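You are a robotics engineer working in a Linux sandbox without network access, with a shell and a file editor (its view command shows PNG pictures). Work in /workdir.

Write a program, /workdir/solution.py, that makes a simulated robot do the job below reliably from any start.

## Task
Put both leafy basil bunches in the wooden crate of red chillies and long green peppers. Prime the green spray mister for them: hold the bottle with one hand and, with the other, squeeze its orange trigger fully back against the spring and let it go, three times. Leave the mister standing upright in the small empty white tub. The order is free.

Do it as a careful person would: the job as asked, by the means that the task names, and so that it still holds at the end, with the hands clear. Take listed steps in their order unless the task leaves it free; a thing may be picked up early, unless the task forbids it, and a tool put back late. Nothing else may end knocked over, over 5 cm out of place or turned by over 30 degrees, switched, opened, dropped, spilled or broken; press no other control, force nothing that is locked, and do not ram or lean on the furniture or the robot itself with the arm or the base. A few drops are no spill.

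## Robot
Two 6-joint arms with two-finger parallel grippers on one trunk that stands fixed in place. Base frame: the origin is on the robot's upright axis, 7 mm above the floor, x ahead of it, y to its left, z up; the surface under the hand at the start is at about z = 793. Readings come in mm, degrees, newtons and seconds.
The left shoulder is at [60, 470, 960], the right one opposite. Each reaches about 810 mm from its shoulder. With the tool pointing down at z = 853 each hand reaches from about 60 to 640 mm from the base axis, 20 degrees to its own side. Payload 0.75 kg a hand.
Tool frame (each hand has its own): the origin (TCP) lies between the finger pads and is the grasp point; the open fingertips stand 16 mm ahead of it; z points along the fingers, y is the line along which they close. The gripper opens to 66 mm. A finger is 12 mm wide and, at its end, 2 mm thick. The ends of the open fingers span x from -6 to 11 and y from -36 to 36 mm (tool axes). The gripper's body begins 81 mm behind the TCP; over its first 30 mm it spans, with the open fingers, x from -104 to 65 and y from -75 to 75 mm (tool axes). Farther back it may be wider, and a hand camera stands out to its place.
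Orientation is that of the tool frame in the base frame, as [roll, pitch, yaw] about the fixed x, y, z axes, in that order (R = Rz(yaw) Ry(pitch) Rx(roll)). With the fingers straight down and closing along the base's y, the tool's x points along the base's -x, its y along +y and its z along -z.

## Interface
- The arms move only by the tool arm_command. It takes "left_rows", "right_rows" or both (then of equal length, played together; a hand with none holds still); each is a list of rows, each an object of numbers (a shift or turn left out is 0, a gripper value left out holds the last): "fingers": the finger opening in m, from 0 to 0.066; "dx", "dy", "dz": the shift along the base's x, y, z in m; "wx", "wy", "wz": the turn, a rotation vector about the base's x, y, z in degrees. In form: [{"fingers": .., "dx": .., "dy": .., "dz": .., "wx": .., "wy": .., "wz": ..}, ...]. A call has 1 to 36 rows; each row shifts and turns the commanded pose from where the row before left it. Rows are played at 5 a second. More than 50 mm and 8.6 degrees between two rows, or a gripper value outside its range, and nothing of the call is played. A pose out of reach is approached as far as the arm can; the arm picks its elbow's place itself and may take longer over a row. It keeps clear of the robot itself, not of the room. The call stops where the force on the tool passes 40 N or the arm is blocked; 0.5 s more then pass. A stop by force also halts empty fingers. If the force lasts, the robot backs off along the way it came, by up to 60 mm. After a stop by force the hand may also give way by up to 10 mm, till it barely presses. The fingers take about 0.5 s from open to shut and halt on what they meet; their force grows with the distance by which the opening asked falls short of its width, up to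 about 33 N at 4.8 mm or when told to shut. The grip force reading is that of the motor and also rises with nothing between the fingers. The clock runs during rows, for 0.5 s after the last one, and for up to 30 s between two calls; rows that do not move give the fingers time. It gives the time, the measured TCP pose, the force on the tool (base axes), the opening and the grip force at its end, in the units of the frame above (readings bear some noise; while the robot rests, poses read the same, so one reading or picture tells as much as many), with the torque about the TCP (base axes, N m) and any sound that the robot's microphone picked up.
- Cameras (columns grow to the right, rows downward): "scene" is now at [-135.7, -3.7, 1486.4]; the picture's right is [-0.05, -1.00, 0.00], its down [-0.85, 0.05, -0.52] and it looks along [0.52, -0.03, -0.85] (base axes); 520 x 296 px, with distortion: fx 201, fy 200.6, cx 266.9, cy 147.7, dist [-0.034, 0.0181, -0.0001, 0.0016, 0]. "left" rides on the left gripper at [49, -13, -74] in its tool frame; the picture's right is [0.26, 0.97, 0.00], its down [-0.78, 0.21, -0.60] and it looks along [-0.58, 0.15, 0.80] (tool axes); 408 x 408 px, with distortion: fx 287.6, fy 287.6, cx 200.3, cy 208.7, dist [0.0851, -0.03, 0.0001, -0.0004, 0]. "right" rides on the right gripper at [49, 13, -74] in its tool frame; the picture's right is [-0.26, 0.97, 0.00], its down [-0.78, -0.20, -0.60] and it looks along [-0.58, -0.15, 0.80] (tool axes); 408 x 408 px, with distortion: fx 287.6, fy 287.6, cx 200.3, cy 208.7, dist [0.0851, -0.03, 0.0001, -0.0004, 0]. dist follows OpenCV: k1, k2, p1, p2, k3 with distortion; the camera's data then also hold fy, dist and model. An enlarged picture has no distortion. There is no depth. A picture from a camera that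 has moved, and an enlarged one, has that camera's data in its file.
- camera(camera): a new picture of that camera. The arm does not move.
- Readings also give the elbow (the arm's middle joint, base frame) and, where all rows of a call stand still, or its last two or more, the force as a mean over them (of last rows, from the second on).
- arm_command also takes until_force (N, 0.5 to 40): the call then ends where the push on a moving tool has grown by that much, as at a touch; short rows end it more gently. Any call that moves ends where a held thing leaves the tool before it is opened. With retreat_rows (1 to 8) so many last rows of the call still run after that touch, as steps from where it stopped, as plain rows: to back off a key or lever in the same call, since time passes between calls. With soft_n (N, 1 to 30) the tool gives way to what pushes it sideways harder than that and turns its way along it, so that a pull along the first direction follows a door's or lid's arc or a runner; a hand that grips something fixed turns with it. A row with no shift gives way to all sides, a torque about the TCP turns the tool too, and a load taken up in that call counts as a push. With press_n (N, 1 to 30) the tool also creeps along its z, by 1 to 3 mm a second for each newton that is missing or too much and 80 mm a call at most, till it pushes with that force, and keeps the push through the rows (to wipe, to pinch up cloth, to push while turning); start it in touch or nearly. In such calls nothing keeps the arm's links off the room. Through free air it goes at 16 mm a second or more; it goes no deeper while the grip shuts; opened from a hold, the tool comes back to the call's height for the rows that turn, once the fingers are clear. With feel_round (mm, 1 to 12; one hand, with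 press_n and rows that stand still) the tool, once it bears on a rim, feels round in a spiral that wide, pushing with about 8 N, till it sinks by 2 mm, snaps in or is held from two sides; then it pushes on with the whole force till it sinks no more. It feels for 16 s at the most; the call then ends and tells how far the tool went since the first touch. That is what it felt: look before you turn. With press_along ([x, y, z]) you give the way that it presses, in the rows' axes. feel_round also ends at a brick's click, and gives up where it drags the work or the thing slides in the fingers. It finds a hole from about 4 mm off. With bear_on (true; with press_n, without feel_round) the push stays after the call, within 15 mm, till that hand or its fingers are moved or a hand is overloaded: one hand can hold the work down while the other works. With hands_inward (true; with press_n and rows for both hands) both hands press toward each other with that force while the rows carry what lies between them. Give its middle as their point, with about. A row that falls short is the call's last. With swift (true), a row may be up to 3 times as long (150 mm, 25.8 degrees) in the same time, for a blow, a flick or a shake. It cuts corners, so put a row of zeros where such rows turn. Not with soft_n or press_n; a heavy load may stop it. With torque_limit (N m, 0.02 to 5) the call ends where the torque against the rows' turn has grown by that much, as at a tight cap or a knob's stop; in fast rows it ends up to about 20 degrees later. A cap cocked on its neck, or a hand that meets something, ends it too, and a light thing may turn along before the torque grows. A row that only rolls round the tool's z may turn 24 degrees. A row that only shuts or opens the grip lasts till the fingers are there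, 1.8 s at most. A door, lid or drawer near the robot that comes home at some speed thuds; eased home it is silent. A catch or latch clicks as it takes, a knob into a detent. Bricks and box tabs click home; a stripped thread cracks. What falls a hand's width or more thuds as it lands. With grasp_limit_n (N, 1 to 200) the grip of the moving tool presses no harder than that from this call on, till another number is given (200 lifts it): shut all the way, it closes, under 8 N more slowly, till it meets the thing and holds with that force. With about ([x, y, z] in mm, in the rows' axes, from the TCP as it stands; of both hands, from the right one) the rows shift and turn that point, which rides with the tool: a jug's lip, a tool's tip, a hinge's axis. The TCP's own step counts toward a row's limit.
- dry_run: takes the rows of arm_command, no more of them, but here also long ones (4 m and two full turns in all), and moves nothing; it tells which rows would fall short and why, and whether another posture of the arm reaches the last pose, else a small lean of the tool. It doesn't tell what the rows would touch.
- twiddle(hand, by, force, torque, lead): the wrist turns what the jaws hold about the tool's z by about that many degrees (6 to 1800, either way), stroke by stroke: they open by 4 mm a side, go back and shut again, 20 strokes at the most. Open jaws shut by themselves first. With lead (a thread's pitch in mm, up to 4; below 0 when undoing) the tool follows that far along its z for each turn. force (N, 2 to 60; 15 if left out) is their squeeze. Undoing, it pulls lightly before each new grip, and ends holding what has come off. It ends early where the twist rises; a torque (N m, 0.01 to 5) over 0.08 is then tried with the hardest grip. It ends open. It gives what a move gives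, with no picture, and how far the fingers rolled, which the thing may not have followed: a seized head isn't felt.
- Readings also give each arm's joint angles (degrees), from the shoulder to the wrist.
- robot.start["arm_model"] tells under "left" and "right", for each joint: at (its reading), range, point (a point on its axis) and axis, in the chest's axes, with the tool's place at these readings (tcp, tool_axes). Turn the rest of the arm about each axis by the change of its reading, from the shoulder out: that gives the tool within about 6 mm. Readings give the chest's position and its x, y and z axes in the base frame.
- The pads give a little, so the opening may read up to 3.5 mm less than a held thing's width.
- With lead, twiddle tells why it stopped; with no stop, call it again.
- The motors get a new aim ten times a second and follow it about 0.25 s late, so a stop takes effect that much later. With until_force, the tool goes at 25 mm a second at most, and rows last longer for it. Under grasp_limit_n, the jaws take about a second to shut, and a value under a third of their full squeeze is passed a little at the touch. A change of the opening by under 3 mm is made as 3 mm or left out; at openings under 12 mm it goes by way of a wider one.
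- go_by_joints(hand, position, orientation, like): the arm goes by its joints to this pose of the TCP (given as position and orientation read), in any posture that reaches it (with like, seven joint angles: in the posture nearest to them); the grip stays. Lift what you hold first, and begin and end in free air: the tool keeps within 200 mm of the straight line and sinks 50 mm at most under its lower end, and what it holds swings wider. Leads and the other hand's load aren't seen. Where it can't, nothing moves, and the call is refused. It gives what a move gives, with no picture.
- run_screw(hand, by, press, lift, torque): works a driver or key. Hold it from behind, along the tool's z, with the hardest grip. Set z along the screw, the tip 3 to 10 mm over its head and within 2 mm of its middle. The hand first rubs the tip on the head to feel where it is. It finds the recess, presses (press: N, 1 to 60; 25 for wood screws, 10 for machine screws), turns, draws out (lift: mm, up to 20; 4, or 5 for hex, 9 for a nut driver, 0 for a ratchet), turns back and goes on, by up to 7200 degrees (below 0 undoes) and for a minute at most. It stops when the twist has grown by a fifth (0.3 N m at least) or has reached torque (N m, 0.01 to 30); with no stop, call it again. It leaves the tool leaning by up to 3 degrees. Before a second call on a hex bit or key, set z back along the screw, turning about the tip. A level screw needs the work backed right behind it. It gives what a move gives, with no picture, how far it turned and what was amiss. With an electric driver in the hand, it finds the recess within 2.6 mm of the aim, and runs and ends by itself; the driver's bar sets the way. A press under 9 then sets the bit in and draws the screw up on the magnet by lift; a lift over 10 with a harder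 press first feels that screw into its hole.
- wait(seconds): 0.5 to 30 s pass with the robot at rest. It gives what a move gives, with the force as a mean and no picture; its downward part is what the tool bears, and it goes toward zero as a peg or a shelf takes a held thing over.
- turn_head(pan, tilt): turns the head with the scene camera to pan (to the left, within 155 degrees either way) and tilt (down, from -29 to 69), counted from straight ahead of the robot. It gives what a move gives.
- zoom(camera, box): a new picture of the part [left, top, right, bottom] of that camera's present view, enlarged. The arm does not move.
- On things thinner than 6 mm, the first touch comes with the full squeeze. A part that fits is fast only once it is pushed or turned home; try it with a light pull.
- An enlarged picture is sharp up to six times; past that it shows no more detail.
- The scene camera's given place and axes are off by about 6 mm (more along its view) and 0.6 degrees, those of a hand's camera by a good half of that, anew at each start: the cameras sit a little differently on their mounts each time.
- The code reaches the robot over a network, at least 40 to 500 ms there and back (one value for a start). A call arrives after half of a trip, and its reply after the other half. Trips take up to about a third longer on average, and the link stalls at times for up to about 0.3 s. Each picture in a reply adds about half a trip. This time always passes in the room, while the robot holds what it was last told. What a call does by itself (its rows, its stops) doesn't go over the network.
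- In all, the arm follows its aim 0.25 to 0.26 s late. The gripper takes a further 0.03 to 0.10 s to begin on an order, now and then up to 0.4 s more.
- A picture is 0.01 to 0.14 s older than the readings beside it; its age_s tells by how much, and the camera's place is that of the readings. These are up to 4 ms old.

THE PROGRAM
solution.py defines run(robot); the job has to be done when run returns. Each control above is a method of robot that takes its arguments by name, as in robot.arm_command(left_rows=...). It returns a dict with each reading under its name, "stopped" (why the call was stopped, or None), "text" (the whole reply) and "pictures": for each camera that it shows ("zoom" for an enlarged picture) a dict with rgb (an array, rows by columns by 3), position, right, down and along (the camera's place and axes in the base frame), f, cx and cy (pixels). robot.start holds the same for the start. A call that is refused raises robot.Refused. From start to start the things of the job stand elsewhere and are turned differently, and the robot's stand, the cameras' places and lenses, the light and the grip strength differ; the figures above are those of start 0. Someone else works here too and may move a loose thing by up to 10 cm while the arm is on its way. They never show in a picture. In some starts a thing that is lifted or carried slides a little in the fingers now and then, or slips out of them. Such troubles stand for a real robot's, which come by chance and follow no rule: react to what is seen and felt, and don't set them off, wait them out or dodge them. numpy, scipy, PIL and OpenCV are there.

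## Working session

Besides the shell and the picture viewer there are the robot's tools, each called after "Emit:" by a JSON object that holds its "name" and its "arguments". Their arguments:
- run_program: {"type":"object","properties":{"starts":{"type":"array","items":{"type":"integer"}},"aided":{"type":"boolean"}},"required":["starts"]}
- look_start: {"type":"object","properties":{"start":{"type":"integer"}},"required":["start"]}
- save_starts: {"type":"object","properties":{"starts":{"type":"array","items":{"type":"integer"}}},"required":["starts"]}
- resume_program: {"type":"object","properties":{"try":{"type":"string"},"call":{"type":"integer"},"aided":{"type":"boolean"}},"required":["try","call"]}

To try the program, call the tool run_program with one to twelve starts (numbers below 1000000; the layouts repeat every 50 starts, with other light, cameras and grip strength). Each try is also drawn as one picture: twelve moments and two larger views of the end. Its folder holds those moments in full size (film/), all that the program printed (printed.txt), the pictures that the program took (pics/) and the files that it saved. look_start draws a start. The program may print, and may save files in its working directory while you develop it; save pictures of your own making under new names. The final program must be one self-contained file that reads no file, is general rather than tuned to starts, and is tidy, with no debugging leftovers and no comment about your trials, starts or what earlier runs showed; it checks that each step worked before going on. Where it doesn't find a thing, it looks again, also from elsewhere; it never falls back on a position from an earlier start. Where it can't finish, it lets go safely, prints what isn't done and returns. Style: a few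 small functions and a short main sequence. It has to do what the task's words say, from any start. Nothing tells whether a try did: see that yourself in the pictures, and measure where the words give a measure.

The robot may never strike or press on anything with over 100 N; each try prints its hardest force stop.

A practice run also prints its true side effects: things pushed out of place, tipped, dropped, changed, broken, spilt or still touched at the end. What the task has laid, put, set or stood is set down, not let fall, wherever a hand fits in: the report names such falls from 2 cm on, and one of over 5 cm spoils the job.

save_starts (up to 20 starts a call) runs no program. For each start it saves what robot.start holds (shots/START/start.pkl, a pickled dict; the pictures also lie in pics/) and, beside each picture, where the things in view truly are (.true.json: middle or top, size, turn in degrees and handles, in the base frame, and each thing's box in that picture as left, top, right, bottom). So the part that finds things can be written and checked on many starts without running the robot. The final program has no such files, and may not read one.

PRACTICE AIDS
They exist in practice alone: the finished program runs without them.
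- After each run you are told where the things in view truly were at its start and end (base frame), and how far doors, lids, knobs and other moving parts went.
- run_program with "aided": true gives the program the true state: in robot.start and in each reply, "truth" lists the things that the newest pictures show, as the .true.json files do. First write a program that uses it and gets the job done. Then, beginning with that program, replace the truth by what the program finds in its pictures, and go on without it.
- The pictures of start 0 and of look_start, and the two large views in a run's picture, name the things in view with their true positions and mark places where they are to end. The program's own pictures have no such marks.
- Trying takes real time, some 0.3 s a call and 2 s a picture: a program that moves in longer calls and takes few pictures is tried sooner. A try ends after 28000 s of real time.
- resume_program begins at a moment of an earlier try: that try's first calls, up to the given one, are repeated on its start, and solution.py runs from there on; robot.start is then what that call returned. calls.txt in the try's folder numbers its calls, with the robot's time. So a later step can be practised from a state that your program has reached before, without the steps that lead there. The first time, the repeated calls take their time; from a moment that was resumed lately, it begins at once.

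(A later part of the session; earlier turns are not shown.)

Emit:
{"name": "run_program", "arguments": {"starts": [10,14,1,15,17,18,22,25,26,28,30,31], "aided": true}}

```text
start 10: the program ran to its end; ended at 372 s after 201 calls; force stops 0; side effects: none; picture: runs/037_start10/film.png
truly, at the start (base frame, mm): basil bunch middle [383.0, 81.0, 831.0], turned -7.0 degrees; chilli crate middle [464.0, 322.0, 835.0], turned -97.0 degrees; basil bunch middle [383.0, -76.0, 823.0], turned 68.0 degrees; water mister middle [403.0, -199.0, 907.0], turned -14.0 degrees; water mister trigger middle [373.0, -192.0, 975.0], turned to -0.0 degrees (shut 0.0, open 20.0); small serving tub top [506.0, -85.0, 797.0], turned -97.0 degrees; red chilli middle [377.0, 262.0, 807.0], turned 101.0 degrees; red chilli middle [434.0, 246.0, 806.0], turned 176.0 degrees; red chilli middle [455.0, 216.0, 823.0], turned 179.0 degrees; pink beef tomato middle [519.0, 93.0, 831.0], turned -88.0 degrees; red chilli middle [460.0, 254.0, 823.0], turned -176.0 degrees; red chilli middle [492.0, 243.0, 809.0], turned 161.0 degrees; red chilli middle [514.0, 229.0, 844.0], turned -157.0 degrees; long green pepper middle [430.0, 345.0, 846.0], turned 78.0 degrees; small serving tub middle [506.0, -85.0, 822.0], turned -97.0 degrees; yellow oxheart tomato middle [602.0, 177.0, 933.0], turned -85.0 degrees
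truly, at the end (base frame, mm): basil bunch middle [506.0, 233.0, 878.0], turned 80.0 degrees; chilli crate middle [464.0, 322.0, 835.0], turned -97.0 degrees; basil bunch middle [421.0, 254.0, 859.0], turned 88.0 degrees; water mister middle [513.0, -77.0, 910.0], turned -94.0 degrees; water mister trigger middle [515.0, -47.0, 978.0], turned to -0.0 degrees (shut 0.0, open 20.0); small serving tub top [507.0, -85.0, 797.0], turned -97.0 degrees; long green pepper middle [383.0, 419.0, 850.0], turned -109.0 degrees; long green pepper middle [393.0, 395.0, 849.0], turned -116.0 degrees; long green pepper middle [418.0, 386.0, 850.0], turned -108.0 degrees; long green pepper middle [439.0, 370.0, 867.0], turned 89.0 degrees; long green pepper middle [414.0, 397.0, 834.0], turned -107.0 degrees; long green pepper middle [436.0, 426.0, 810.0], turned -47.0 degrees; long green pepper middle [480.0, 450.0, 830.0], turned -6.0 degrees; long green pepper middle [464.0, 342.0, 860.0], turned 87.0 degrees; long green pepper middle [433.0, 344.0, 841.0], turned 77.0 degrees; long green pepper middle [391.0, 360.0, 818.0], turned 79.0 degrees
truly, parts that move: water mister trigger turns from 0 (shut) to 20 (open) degrees: -0 at the start, -0 to 20 on the way, -0 at the end
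Done.

start 14: the program ran to its end; ended at 437 s after 253 calls; force stops 0; side effects: none; picture: runs/037_start14/film.png
truly, at the start (base frame, mm): basil bunch middle [375.0, 9.0, 846.0], turned -5.0 degrees; chilli crate middle [449.0, 253.0, 851.0], turned -95.0 degrees; basil bunch middle [367.0, -80.0, 838.0], turned -5.0 degrees; water mister middle [506.0, -288.0, 922.0], turned 160.0 degrees; small serving tub top [502.0, -154.0, 813.0], turned -95.0 degrees; red chilli middle [364.0, 190.0, 822.0], turned 102.0 degrees; red chilli middle [421.0, 175.0, 822.0], turned 177.0 degrees; red chilli middle [427.0, 157.0, 825.0], turned -174.0 degrees; red chilli middle [443.0, 146.0, 838.0], turned -180.0 degrees; red chilli middle [446.0, 184.0, 838.0], turned -175.0 degrees; long green pepper middle [414.0, 274.0, 861.0], turned 80.0 degrees; small serving tub middle [502.0, -154.0, 837.0], turned -95.0 degrees; long green pepper middle [375.0, 321.0, 878.0], turned -114.0 degrees; red chilli middle [486.0, 127.0, 823.0], turned 168.0 degrees; long green pepper middle [355.0, 294.0, 836.0], turned 84.0 degrees; long green pepper middle [452.0, 283.0, 880.0], turned 94.0 degrees
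truly, at the end (base frame, mm): basil bunch middle [502.0, 178.0, 889.0], turned 53.0 degrees; chilli crate middle [449.0, 252.0, 851.0], turned -95.0 degrees; basil bunch middle [423.0, 176.0, 863.0], turned 102.0 degrees; water mister middle [501.0, -144.0, 926.0], turned -98.0 degrees; water mister trigger middle [505.0, -114.0, 994.0], turned to -0.0 degrees (shut 0.0, open 20.0); small serving tub top [502.0, -154.0, 813.0], turned -95.0 degrees; long green pepper middle [365.0, 345.0, 864.0], turned -107.0 degrees; long green pepper middle [376.0, 321.0, 863.0], turned -114.0 degrees; long green pepper middle [401.0, 313.0, 865.0], turned -112.0 degrees; long green pepper middle [396.0, 324.0, 849.0], turned -106.0 degrees; long green pepper middle [422.0, 294.0, 879.0], turned 79.0 degrees; long green pepper middle [431.0, 394.0, 823.0], turned -14.0 degrees; long green pepper middle [461.0, 379.0, 845.0], turned -5.0 degrees; long green pepper middle [417.0, 355.0, 825.0], turned -45.0 degrees; long green pepper middle [477.0, 402.0, 823.0], turned -20.0 degrees; long green pepper middle [467.0, 342.0, 840.0], turned 27.0 degrees
truly, parts that move: water mister trigger turns from 0 (shut) to 20 (open) degrees: -0 at the start, -0 to 20 on the way, -0 at the end
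Looking again: the basil is not where it was
Done.

start 1: the program ran to its end; ended at 472 s after 224 calls; force stops 0; side effects: none; picture: runs/037_start1/film.png
truly, at the start (base frame, mm): basil bunch middle [391.0, 13.0, 841.0], turned -3.0 degrees; chilli crate middle [459.0, 258.0, 846.0], turned -93.0 degrees; basil bunch middle [387.0, -76.0, 833.0], turned -3.0 degrees; water mister middle [372.0, -163.0, 917.0], turned -21.0 degrees; water mister trigger middle [343.0, -152.0, 985.0], turned to -0.0 degrees (shut 0.0, open 20.0); small serving tub top [540.0, -250.0, 808.0], turned 174.0 degrees; red chilli middle [375.0, 193.0, 818.0], turned 104.0 degrees; red chilli middle [433.0, 180.0, 817.0], turned 179.0 degrees; red chilli middle [440.0, 162.0, 820.0], turned -172.0 degrees; red chilli middle [456.0, 152.0, 833.0], turned -178.0 degrees; small serving tub middle [540.0, -250.0, 832.0], turned 174.0 degrees; long green pepper middle [423.0, 279.0, 856.0], turned 81.0 degrees; red chilli middle [458.0, 190.0, 833.0], turned -173.0 degrees; long green pepper middle [383.0, 325.0, 873.0], turned -113.0 degrees; long green pepper middle [363.0, 297.0, 831.0], turned 86.0 degrees; long green pepper middle [384.0, 292.0, 829.0], turned 82.0 degrees
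truly, at the end (base frame, mm): basil bunch middle [509.0, 190.0, 885.0], turned 55.0 degrees; chilli crate middle [463.0, 256.0, 846.0], turned -92.0 degrees; basil bunch middle [420.0, 175.0, 878.0], turned 85.0 degrees; water mister middle [543.0, -251.0, 921.0], turned 173.0 degrees; water mister trigger middle [573.0, -254.0, 989.0], turned to -0.0 degrees (shut 0.0, open 20.0); long green pepper middle [375.0, 345.0, 859.0], turned -104.0 degrees; long green pepper middle [388.0, 321.0, 854.0], turned -111.0 degrees; long green pepper middle [437.0, 396.0, 818.0], turned -12.0 degrees; long green pepper middle [413.0, 306.0, 853.0], turned -99.0 degrees; long green pepper middle [468.0, 383.0, 840.0], turned 2.0 degrees; long green pepper middle [425.0, 357.0, 820.0], turned -43.0 degrees; long green pepper middle [410.0, 317.0, 837.0], turned -99.0 degrees; long green pepper middle [482.0, 410.0, 819.0], turned -15.0 degrees; long green pepper middle [483.0, 346.0, 834.0], turned 36.0 degrees; long green pepper middle [388.0, 287.0, 827.0], turned 85.0 degrees; long green pepper middle [482.0, 284.0, 853.0], turned -94.0 degrees
truly, parts that move: water mister trigger turns from 0 (shut) to 20 (open) degrees: -0 at the start, -0 to 20 on the way, -0 at the end
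Looking again: the basil is not where it was
Done.

start 15: the program ran to its end; ended at 748 s after 318 calls; force stops 0; side effects: none; picture: runs/037_start15/film.png
truly, at the start (base frame, mm): basil bunch middle [343.0, 135.0, 843.0], turned -6.0 degrees; chilli crate middle [451.0, 384.0, 848.0], turned -97.0 degrees; basil bunch middle [324.0, 13.0, 835.0], turned 96.0 degrees; water mister middle [404.0, -137.0, 919.0], turned -19.0 degrees; water mister trigger middle [375.0, -127.0, 987.0], turned to -0.0 degrees (shut 0.0, open 20.0); small serving tub top [505.0, -28.0, 810.0], turned -11.0 degrees; red chilli middle [442.0, 277.0, 835.0], turned 178.0 degrees; red chilli middle [426.0, 288.0, 822.0], turned -176.0 degrees; yellow oxheart tomato middle [588.0, 237.0, 945.0], turned -85.0 degrees; red chilli middle [420.0, 307.0, 819.0], turned 175.0 degrees; red chilli middle [348.0, 323.0, 818.0], turned 92.0 degrees; red chilli middle [364.0, 324.0, 820.0], turned 101.0 degrees; pink beef tomato middle [504.0, 153.0, 843.0], turned -88.0 degrees; yellow oxheart tomato middle [602.0, 147.0, 931.0], turned -83.0 degrees; red chilli middle [446.0, 315.0, 836.0], turned -176.0 degrees; red chilli middle [501.0, 289.0, 857.0], turned -158.0 degrees
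truly, at the end (base frame, mm): basil bunch middle [486.0, 321.0, 893.0], turned 78.0 degrees; chilli crate middle [451.0, 384.0, 848.0], turned -97.0 degrees; basil bunch middle [393.0, 322.0, 879.0], turned 96.0 degrees; water mister middle [306.0, -126.0, 919.0], turned -77.0 degrees; water mister trigger middle [300.0, -96.0, 987.0], turned to -0.0 degrees (shut 0.0, open 20.0); small serving tub top [505.0, -28.0, 810.0], turned -11.0 degrees; long green pepper middle [380.0, 454.0, 874.0], turned -116.0 degrees; long green pepper middle [373.0, 480.0, 866.0], turned -106.0 degrees; long green pepper middle [428.0, 444.0, 882.0], turned 88.0 degrees; long green pepper middle [402.0, 449.0, 866.0], turned -104.0 degrees; long green pepper middle [399.0, 459.0, 849.0], turned -111.0 degrees; long green pepper middle [418.0, 406.0, 859.0], turned 78.0 degrees; long green pepper middle [453.0, 411.0, 875.0], turned 89.0 degrees; long green pepper middle [441.0, 414.0, 861.0], turned 78.0 degrees; long green pepper middle [378.0, 422.0, 831.0], turned 79.0 degrees; long green pepper middle [464.0, 418.0, 860.0], turned -102.0 degrees
truly, parts that move: water mister trigger turns from 0 (shut) to 20 (open) degrees: -0 at the start, -0 to 20 on the way, -0 at the end
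Looking again: the mister is not where it was
Looking again: the mister is not where it was
Looking again: the mister is not where it was
Looking again: the mister is not where it was
Looking again: the mister is not where it was
Not done: the mister upright in the tub

start 17: the program ran to its end; ended at 365 s after 192 calls; force stops 0; side effects: none; picture: runs/037_start17/film.png
truly, at the start (base frame, mm): basil bunch middle [307.0, -86.0, 827.0], turned 1.0 degrees; chilli crate middle [356.0, 164.0, 832.0], turned -89.0 degrees; basil bunch middle [272.0, -193.0, 819.0], turned 54.0 degrees; water mister middle [331.0, -392.0, 903.0], turned -116.0 degrees; water mister trigger middle [344.0, -364.0, 971.0], turned to -0.0 degrees (shut 0.0, open 20.0); small serving tub top [450.0, -235.0, 794.0], turned -89.0 degrees; orange tomato middle [526.0, 331.0, 900.0], turned -78.0 degrees; yellow plum tomato middle [616.0, 442.0, 921.0], turned 24.0 degrees; yellow plum tomato middle [616.0, 371.0, 919.0], turned -32.0 degrees; yellow plum tomato middle [649.0, 417.0, 941.0], turned 91.0 degrees; orange tomato middle [600.0, 286.0, 947.0], turned -67.0 degrees; yellow plum tomato middle [632.0, 408.0, 901.0], turned 153.0 degrees; yellow plum tomato middle [621.0, 438.0, 878.0], turned 3.0 degrees; yellow plum tomato middle [611.0, 397.0, 876.0], turned 74.0 degrees; orange tomato middle [544.0, 250.0, 914.0], turned -71.0 degrees; yellow plum tomato middle [661.0, 351.0, 942.0], turned -134.0 degrees
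truly, at the end (base frame, mm): basil bunch middle [399.0, 105.0, 876.0], turned 93.0 degrees; chilli crate middle [356.0, 164.0, 832.0], turned -89.0 degrees; basil bunch middle [310.0, 97.0, 865.0], turned 97.0 degrees; water mister middle [449.0, -227.0, 907.0], turned -89.0 degrees; water mister trigger middle [449.0, -196.0, 975.0], turned to -0.0 degrees (shut 0.0, open 20.0); small serving tub top [450.0, -234.0, 794.0], turned -89.0 degrees; orange tomato middle [526.0, 331.0, 900.0], turned -78.0 degrees; long green pepper middle [266.0, 249.0, 850.0], turned -98.0 degrees; long green pepper middle [354.0, 293.0, 827.0], turned 1.0 degrees; long green pepper middle [369.0, 317.0, 804.0], turned -15.0 degrees; long green pepper middle [324.0, 303.0, 804.0], turned -8.0 degrees; long green pepper middle [275.0, 225.0, 858.0], turned -109.0 degrees; yellow plum tomato middle [616.0, 442.0, 921.0], turned 24.0 degrees; long green pepper middle [324.0, 221.0, 866.0], turned 96.0 degrees; long green pepper middle [299.0, 222.0, 850.0], turned -97.0 degrees; long green pepper middle [363.0, 258.0, 821.0], turned 30.0 degrees
truly, parts that move: water mister trigger turns from 0 (shut) to 20 (open) degrees: -0 at the start, -0 to 20 on the way, -0 at the end
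Done.

start 18: the program ran to its end; ended at 434 s after 244 calls; force stops 0; side effects: none; picture: runs/037_start18/film.png
truly, at the start (base frame, mm): basil bunch middle [346.0, 16.0, 843.0], turned 4.0 degrees; chilli crate middle [380.0, 268.0, 848.0], turned -86.0 degrees; basil bunch middle [362.0, -116.0, 835.0], turned 16.0 degrees; water mister middle [451.0, -286.0, 919.0], turned -79.0 degrees; water mister trigger middle [445.0, -256.0, 987.0], turned to -0.0 degrees (shut 0.0, open 20.0); small serving tub top [506.0, -133.0, 810.0], turned 94.0 degrees; red chilli middle [342.0, 154.0, 819.0], turned 10.0 degrees; red chilli middle [290.0, 189.0, 817.0], turned 103.0 degrees; red chilli middle [306.0, 192.0, 819.0], turned 112.0 degrees; red chilli middle [365.0, 187.0, 818.0], turned -173.0 degrees; red chilli middle [392.0, 162.0, 835.0], turned -171.0 degrees; red chilli middle [374.0, 170.0, 821.0], turned -165.0 degrees; red chilli middle [385.0, 135.0, 817.0], turned -14.0 degrees; long green pepper middle [342.0, 284.0, 858.0], turned 89.0 degrees; red chilli middle [389.0, 200.0, 835.0], turned -165.0 degrees; long green pepper middle [379.0, 298.0, 877.0], turned 103.0 degrees
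truly, at the end (base frame, mm): basil bunch middle [429.0, 192.0, 890.0], turned 103.0 degrees; chilli crate middle [380.0, 268.0, 848.0], turned -86.0 degrees; basil bunch middle [355.0, 187.0, 900.0], turned 95.0 degrees; water mister middle [506.0, -123.0, 923.0], turned -85.0 degrees; water mister trigger middle [504.0, -92.0, 991.0], turned to -0.0 degrees (shut 0.0, open 20.0); small serving tub top [506.0, -133.0, 809.0], turned 94.0 degrees; long green pepper middle [285.0, 347.0, 865.0], turned -95.0 degrees; long green pepper middle [297.0, 324.0, 874.0], turned -105.0 degrees; long green pepper middle [345.0, 322.0, 881.0], turned 98.0 degrees; long green pepper middle [320.0, 323.0, 866.0], turned -95.0 degrees; long green pepper middle [371.0, 396.0, 842.0], turned 4.0 degrees; long green pepper middle [340.0, 405.0, 820.0], turned -5.0 degrees; long green pepper middle [314.0, 332.0, 849.0], turned -102.0 degrees; long green pepper middle [384.0, 421.0, 820.0], turned -11.0 degrees; orange tomato middle [541.0, 445.0, 916.0], turned -74.0 degrees; long green pepper middle [383.0, 362.0, 837.0], turned 33.0 degrees
truly, parts that move: water mister trigger turns from 0 (shut) to 20 (open) degrees: -0 at the start, -0 to 20 on the way, -0 at the end
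Looking again: stopped in row 5 (left hand): the held thing left the tool; the commanded pose is now the measured one
Done.

start 22: the program ran to its end; ended at 551 s after 263 calls; force stops 0; side effects: mister tipped; mister was dropped, not set down; picture: runs/037_start22/film.png
truly, at the start (base frame, mm): basil bunch middle [263.0, -49.0, 839.0], turned -87.0 degrees; chilli crate middle [367.0, 211.0, 844.0], turned -89.0 degrees; basil bunch middle [323.0, -164.0, 831.0], turned -174.0 degrees; water mister middle [415.0, -355.0, 915.0], turned 124.0 degrees; small serving tub top [461.0, -188.0, 806.0], turned -89.0 degrees; red chilli middle [322.0, 99.0, 815.0], turned 6.0 degrees; red chilli middle [372.0, 104.0, 831.0], turned -174.0 degrees; red chilli middle [347.0, 130.0, 815.0], turned -177.0 degrees; red chilli middle [355.0, 113.0, 818.0], turned -168.0 degrees; red chilli middle [288.0, 139.0, 815.0], turned 108.0 degrees; red chilli middle [364.0, 78.0, 813.0], turned -17.0 degrees; red chilli middle [272.0, 137.0, 813.0], turned 100.0 degrees; red chilli middle [371.0, 142.0, 831.0], turned -169.0 degrees; yellow oxheart tomato middle [523.0, 84.0, 941.0], turned -77.0 degrees; long green pepper middle [330.0, 228.0, 854.0], turned 86.0 degrees; red chilli middle [429.0, 124.0, 853.0], turned -150.0 degrees
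truly, at the end (base frame, mm): basil bunch middle [409.0, 121.0, 887.0], turned 91.0 degrees; chilli crate middle [362.0, 207.0, 844.0], turned -90.0 degrees; basil bunch middle [332.0, 127.0, 875.0], turned 104.0 degrees; water mister middle [266.0, -274.0, 825.0], turned -21.0 degrees; water mister trigger middle [213.0, -326.0, 818.0], turned to -0.0 degrees (shut 0.0, open 20.0); small serving tub top [461.0, -188.0, 806.0], turned -89.0 degrees; long green pepper middle [273.0, 293.0, 861.0], turned -99.0 degrees; long green pepper middle [283.0, 269.0, 870.0], turned -110.0 degrees; long green pepper middle [363.0, 335.0, 838.0], turned 1.0 degrees; orange tomato middle [537.0, 377.0, 912.0], turned -78.0 degrees; long green pepper middle [332.0, 347.0, 816.0], turned -9.0 degrees; long green pepper middle [332.0, 263.0, 876.0], turned 96.0 degrees; long green pepper middle [378.0, 359.0, 816.0], turned -16.0 degrees; long green pepper middle [306.0, 265.0, 861.0], turned -99.0 degrees; long green pepper middle [302.0, 275.0, 845.0], turned -105.0 degrees; long green pepper middle [322.0, 307.0, 819.0], turned -40.0 degrees
truly, parts that move: water mister trigger turns from 0 (shut) to 20 (open) degrees: -0 at the start, -0 to 20 on the way, -0 at the end
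Looking again: the right arm does not reach
Looking again: stopped in row 13 (right hand): the held thing left the tool; the commanded pose is now the measured one
Looking again: the crate, the tub or the mister is not to be seen
Looking again: the crate, the tub or the mister is not to be seen
Looking again: the crate, the tub or the mister is not to be seen
Looking again: the crate, the tub or the mister is not to be seen
Not done: the mister upright in the tub

start 25: the program ran to its end; ended at 450 s after 245 calls; force stops 0; side effects: none; picture: runs/037_start25/film.png
truly, at the start (base frame, mm): basil bunch middle [332.0, 107.0, 840.0], turned 3.0 degrees; chilli crate middle [373.0, 358.0, 845.0], turned -87.0 degrees; basil bunch middle [337.0, 17.0, 832.0], turned 3.0 degrees; water mister middle [327.0, -179.0, 916.0], turned 25.0 degrees; water mister trigger middle [299.0, -192.0, 984.0], turned to -0.0 degrees (shut 0.0, open 20.0); small serving tub top [509.0, -53.0, 807.0], turned -94.0 degrees; red chilli middle [381.0, 251.0, 832.0], turned -172.0 degrees; red chilli middle [364.0, 260.0, 819.0], turned -166.0 degrees; red chilli middle [355.0, 277.0, 816.0], turned -175.0 degrees; red chilli middle [297.0, 284.0, 817.0], turned 110.0 degrees; small serving tub middle [509.0, -53.0, 831.0], turned -94.0 degrees; pink beef tomato middle [464.0, 140.0, 840.0], turned -78.0 degrees; yellow oxheart tomato middle [533.0, 236.0, 942.0], turned -75.0 degrees; red chilli middle [380.0, 290.0, 832.0], turned -167.0 degrees; yellow oxheart tomato middle [561.0, 150.0, 928.0], turned -73.0 degrees; red chilli middle [437.0, 273.0, 854.0], turned -148.0 degrees
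truly, at the end (base frame, mm): basil bunch middle [421.0, 299.0, 889.0], turned 96.0 degrees; chilli crate middle [373.0, 358.0, 845.0], turned -87.0 degrees; basil bunch middle [330.0, 289.0, 879.0], turned 104.0 degrees; water mister middle [516.0, -44.0, 920.0], turned -95.0 degrees; water mister trigger middle [519.0, -13.0, 988.0], turned to -0.0 degrees (shut 0.0, open 20.0); small serving tub top [509.0, -53.0, 807.0], turned -94.0 degrees; long green pepper middle [291.0, 416.0, 871.0], turned -107.0 degrees; long green pepper middle [340.0, 413.0, 878.0], turned 98.0 degrees; long green pepper middle [280.0, 440.0, 862.0], turned -96.0 degrees; long green pepper middle [314.0, 414.0, 862.0], turned -95.0 degrees; long green pepper middle [371.0, 386.0, 872.0], turned 99.0 degrees; long green pepper middle [309.0, 423.0, 846.0], turned -101.0 degrees; long green pepper middle [367.0, 486.0, 839.0], turned 3.0 degrees; long green pepper middle [359.0, 386.0, 858.0], turned 87.0 degrees; long green pepper middle [380.0, 393.0, 857.0], turned -93.0 degrees; long green pepper middle [336.0, 374.0, 856.0], turned 88.0 degrees
truly, parts that move: water mister trigger turns from 0 (shut) to 20 (open) degrees: -0 at the start, -0 to 20 on the way, -0 at the end
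Looking again: the basil is not where it was
Done.

start 26: the program ran to its end; ended at 368 s after 206 calls; force stops 0; side effects: none; picture: runs/037_start26/film.png
truly, at the start (base frame, mm): basil bunch middle [282.0, -138.0, 831.0], turned 175.0 degrees; chilli crate middle [377.0, 122.0, 836.0], turned -93.0 degrees; basil bunch middle [305.0, -213.0, 823.0], turned -3.0 degrees; water mister middle [420.0, -404.0, 907.0], turned 166.0 degrees; water mister trigger middle [450.0, -411.0, 975.0], turned to -0.0 degrees (shut 0.0, open 20.0); small serving tub top [442.0, -283.0, 798.0], turned -93.0 degrees; orange tomato middle [560.0, 275.0, 904.0], turned -82.0 degrees; yellow plum tomato middle [658.0, 379.0, 925.0], turned 20.0 degrees; pickling cucumber middle [577.0, -311.0, 944.0], turned 91.0 degrees; small serving tub middle [442.0, -283.0, 822.0], turned -93.0 degrees; yellow plum tomato middle [688.0, 352.0, 945.0], turned 87.0 degrees; yellow plum tomato middle [652.0, 309.0, 923.0], turned -36.0 degrees; pickling cucumber middle [569.0, -282.0, 896.0], turned 87.0 degrees; long green pepper middle [384.0, 251.0, 831.0], turned -5.0 degrees; pickling cucumber middle [576.0, -311.0, 899.0], turned 118.0 degrees; yellow plum tomato middle [662.0, 375.0, 882.0], turned -1.0 degrees
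truly, at the end (base frame, mm): basil bunch middle [421.0, 33.0, 877.0], turned 105.0 degrees; chilli crate middle [376.0, 118.0, 836.0], turned -93.0 degrees; basil bunch middle [323.0, 56.0, 861.0], turned 115.0 degrees; water mister middle [435.0, -274.0, 911.0], turned -93.0 degrees; water mister trigger middle [437.0, -243.0, 979.0], turned to -0.0 degrees (shut 0.0, open 20.0); pickling cucumber middle [591.0, -389.0, 924.0], turned -68.0 degrees; pickling cucumber middle [583.0, -399.0, 896.0], turned -84.0 degrees; pickling cucumber middle [577.0, -311.0, 944.0], turned 91.0 degrees; pickling cucumber middle [608.0, -473.0, 891.0], turned -89.0 degrees; pickling cucumber middle [618.0, -380.0, 934.0], turned 111.0 degrees; long green pepper middle [292.0, 209.0, 853.0], turned -102.0 degrees; pickling cucumber middle [640.0, -487.0, 906.0], turned -70.0 degrees; long green pepper middle [383.0, 246.0, 831.0], turned -3.0 degrees; long green pepper middle [354.0, 259.0, 808.0], turned -12.0 degrees; long green pepper middle [400.0, 270.0, 808.0], turned -18.0 degrees; pickling cucumber middle [585.0, -400.0, 854.0], turned 112.0 degrees
truly, parts that move: water mister trigger turns from 0 (shut) to 20 (open) degrees: -0 at the start, -0 to 20 on the way, -0 at the end
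Looking again: the right arm does not reach
Done.

start 28: the program ran to its end; ended at 422 s after 227 calls; force stops 0; side effects: none; picture: runs/037_start28/film.png
truly, at the start (base frame, mm): basil bunch middle [364.0, 42.0, 836.0], turned 101.0 degrees; chilli crate middle [412.0, 308.0, 841.0], turned -84.0 degrees; basil bunch middle [398.0, -65.0, 828.0], turned 14.0 degrees; water mister middle [460.0, -242.0, 912.0], turned -97.0 degrees; water mister trigger middle [464.0, -211.0, 980.0], turned to -0.0 degrees (shut 0.0, open 20.0); small serving tub top [539.0, -82.0, 803.0], turned -84.0 degrees; red chilli middle [340.0, 231.0, 813.0], turned 113.0 degrees; red chilli middle [399.0, 227.0, 812.0], turned -172.0 degrees; red chilli middle [408.0, 210.0, 815.0], turned -163.0 degrees; red chilli middle [426.0, 202.0, 828.0], turned -169.0 degrees; red chilli middle [422.0, 241.0, 828.0], turned -164.0 degrees; pink beef tomato middle [514.0, 95.0, 836.0], turned -75.0 degrees; long green pepper middle [374.0, 323.0, 851.0], turned 90.0 degrees; red chilli middle [456.0, 236.0, 815.0], turned 173.0 degrees; red chilli middle [481.0, 227.0, 850.0], turned -145.0 degrees; red chilli middle [409.0, 261.0, 810.0], turned -171.0 degrees
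truly, at the end (base frame, mm): basil bunch middle [471.0, 229.0, 886.0], turned 106.0 degrees; chilli crate middle [412.0, 308.0, 841.0], turned -84.0 degrees; basil bunch middle [370.0, 235.0, 873.0], turned 119.0 degrees; water mister middle [544.0, -70.0, 916.0], turned -97.0 degrees; water mister trigger middle [547.0, -40.0, 984.0], turned to -0.0 degrees (shut 0.0, open 20.0); small serving tub top [539.0, -81.0, 803.0], turned -84.0 degrees; long green pepper middle [315.0, 385.0, 859.0], turned -93.0 degrees; long green pepper middle [327.0, 362.0, 868.0], turned -104.0 degrees; long green pepper middle [375.0, 362.0, 875.0], turned 100.0 degrees; long green pepper middle [351.0, 361.0, 859.0], turned -93.0 degrees; long green pepper middle [344.0, 370.0, 843.0], turned -100.0 degrees; long green pepper middle [399.0, 437.0, 836.0], turned 4.0 degrees; long green pepper middle [369.0, 444.0, 813.0], turned -4.0 degrees; long green pepper middle [408.0, 337.0, 869.0], turned 103.0 degrees; long green pepper middle [363.0, 404.0, 816.0], turned -34.0 degrees; long green pepper middle [412.0, 403.0, 830.0], turned 34.0 degrees
truly, parts that move: water mister trigger turns from 0 (shut) to 20 (open) degrees: -0 at the start, -0 to 20 on the way, -0 at the end
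Looking again: the right arm does not reach
Done.

start 30: the program ran to its end; ended at 393 s after 209 calls; force stops 0; side effects: none; picture: runs/037_start30/film.png
truly, at the start (base frame, mm): basil bunch middle [362.0, 17.0, 843.0], turned -5.0 degrees; chilli crate middle [438.0, 260.0, 848.0], turned -95.0 degrees; basil bunch middle [345.0, -98.0, 835.0], turned 77.0 degrees; water mister middle [385.0, -268.0, 919.0], turned 172.0 degrees; water mister trigger middle [415.0, -273.0, 987.0], turned to -0.0 degrees (shut 0.0, open 20.0); small serving tub top [489.0, -147.0, 810.0], turned -95.0 degrees; red chilli middle [352.0, 197.0, 820.0], turned 102.0 degrees; red chilli middle [432.0, 153.0, 835.0], turned 180.0 degrees; red chilli middle [410.0, 182.0, 819.0], turned 177.0 degrees; red chilli middle [416.0, 164.0, 822.0], turned -174.0 degrees; red chilli middle [435.0, 191.0, 835.0], turned -175.0 degrees; pink beef tomato middle [498.0, 31.0, 843.0], turned -86.0 degrees; long green pepper middle [403.0, 281.0, 858.0], turned 79.0 degrees; yellow oxheart tomato middle [579.0, 117.0, 945.0], turned -83.0 degrees; red chilli middle [467.0, 181.0, 822.0], turned 162.0 degrees; red chilli middle [490.0, 167.0, 857.0], turned -156.0 degrees
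truly, at the end (base frame, mm): basil bunch middle [481.0, 183.0, 892.0], turned 88.0 degrees; chilli crate middle [438.0, 260.0, 848.0], turned -95.0 degrees; basil bunch middle [400.0, 184.0, 881.0], turned 111.0 degrees; water mister middle [493.0, -137.0, 923.0], turned -98.0 degrees; water mister trigger middle [497.0, -107.0, 991.0], turned to -0.0 degrees (shut 0.0, open 20.0); small serving tub top [489.0, -147.0, 810.0], turned -95.0 degrees; long green pepper middle [355.0, 355.0, 863.0], turned -107.0 degrees; long green pepper middle [365.0, 331.0, 862.0], turned -115.0 degrees; long green pepper middle [413.0, 317.0, 882.0], turned 91.0 degrees; long green pepper middle [392.0, 323.0, 864.0], turned -104.0 degrees; long green pepper middle [385.0, 333.0, 848.0], turned -108.0 degrees; long green pepper middle [451.0, 387.0, 842.0], turned -5.0 degrees; long green pepper middle [421.0, 401.0, 820.0], turned -14.0 degrees; long green pepper middle [407.0, 363.0, 823.0], turned -46.0 degrees; long green pepper middle [344.0, 301.0, 833.0], turned 84.0 degrees; long green pepper middle [467.0, 410.0, 820.0], turned -20.0 degrees
truly, parts that move: water mister trigger turns from 0 (shut) to 20 (open) degrees: -0 at the start, -0 to 20 on the way, -0 at the end
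Looking again: the basil is not where it was
Done.

start 31: the program ran to its end; ended at 240 s after 108 calls; force stops 0; side effects: none; picture: runs/037_start31/film.png
truly, at the start (base frame, mm): basil bunch middle [340.0, 53.0, 830.0], turned 7.0 degrees; chilli crate middle [362.0, 306.0, 835.0], turned -83.0 degrees; basil bunch middle [302.0, -54.0, 822.0], turned -84.0 degrees; water mister middle [420.0, -262.0, 906.0], turned -101.0 degrees; water mister trigger middle [426.0, -232.0, 974.0], turned to -0.0 degrees (shut 0.0, open 20.0); small serving tub top [458.0, -117.0, 797.0], turned 4.0 degrees; red chilli middle [379.0, 201.0, 822.0], turned -168.0 degrees; small serving tub middle [458.0, -117.0, 821.0], turned 4.0 degrees; red chilli middle [276.0, 223.0, 805.0], turned 106.0 degrees; red chilli middle [351.0, 224.0, 806.0], turned -171.0 degrees; red chilli middle [361.0, 208.0, 809.0], turned -162.0 degrees; red chilli middle [292.0, 227.0, 807.0], turned 114.0 degrees; red chilli middle [374.0, 239.0, 822.0], turned -163.0 degrees; red chilli middle [425.0, 190.0, 807.0], turned 179.0 degrees; yellow oxheart tomato middle [531.0, 197.0, 932.0], turned -71.0 degrees; pink beef tomato middle [469.0, 95.0, 830.0], turned -74.0 degrees
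truly, at the end (base frame, mm): basil bunch middle [418.0, 275.0, 887.0], turned 78.0 degrees; chilli crate middle [362.0, 306.0, 835.0], turned -83.0 degrees; basil bunch middle [324.0, 235.0, 867.0], turned 97.0 degrees; water mister middle [420.0, -262.0, 906.0], turned -101.0 degrees; water mister trigger middle [426.0, -232.0, 974.0], turned to -0.0 degrees (shut 0.0, open 20.0); small serving tub top [458.0, -117.0, 797.0], turned 4.0 degrees; long green pepper middle [325.0, 359.0, 868.0], turned 102.0 degrees; long green pepper middle [264.0, 381.0, 852.0], turned -92.0 degrees; long green pepper middle [276.0, 358.0, 861.0], turned -103.0 degrees; orange tomato middle [515.0, 490.0, 903.0], turned -72.0 degrees; long green pepper middle [300.0, 358.0, 852.0], turned -91.0 degrees; long green pepper middle [348.0, 434.0, 830.0], turned 7.0 degrees; long green pepper middle [294.0, 367.0, 836.0], turned -98.0 degrees; long green pepper middle [358.0, 333.0, 862.0], turned 105.0 degrees; long green pepper middle [316.0, 441.0, 807.0], turned -2.0 degrees; long green pepper middle [361.0, 400.0, 824.0], turned 36.0 degrees
truly, parts that move: water mister trigger turns from 0 (shut) to 20 (open) degrees: -0 at the start, -0 to -0 on the way, -0 at the end
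Looking again: the basil is not where it was
Looking again: the mister cannot be carried there
Looking again: the mister cannot be carried there
Looking again: the mister cannot be carried there
Looking again: the mister cannot be carried there
Looking again: the mister cannot be carried there
Not done: three squeezes of the trigger, the mister upright in the tub
```

```bash
cd /workdir && ls
```

```text
ba.py
cam.py
chg.py
core.py
core_v1.py
core_v2.py
core_v3.py
dev.py
dq.py
ed.py
exp1.py
exp2.py
exp3.py
exp7.py
exp8.py
exp_free.py
exp_letgo.py
gm.pkl
kin.py
lib0.py
mdl.py
mk.sh
mont.py
mv.py
o8.txt
peek.py
peek2.py
pics
pp.sh
runs
sg.py
shots
show.py
sl.py
solution.py
start0
t1.py
t2.py
t3.py
t4.py
t5.py
t6.py
tb.py
tb2.py
tc.py
tools_list.py
tp.py
tq.py
tq2.py
tr.sh
trace.txt
truth.py
view
vis.py
```

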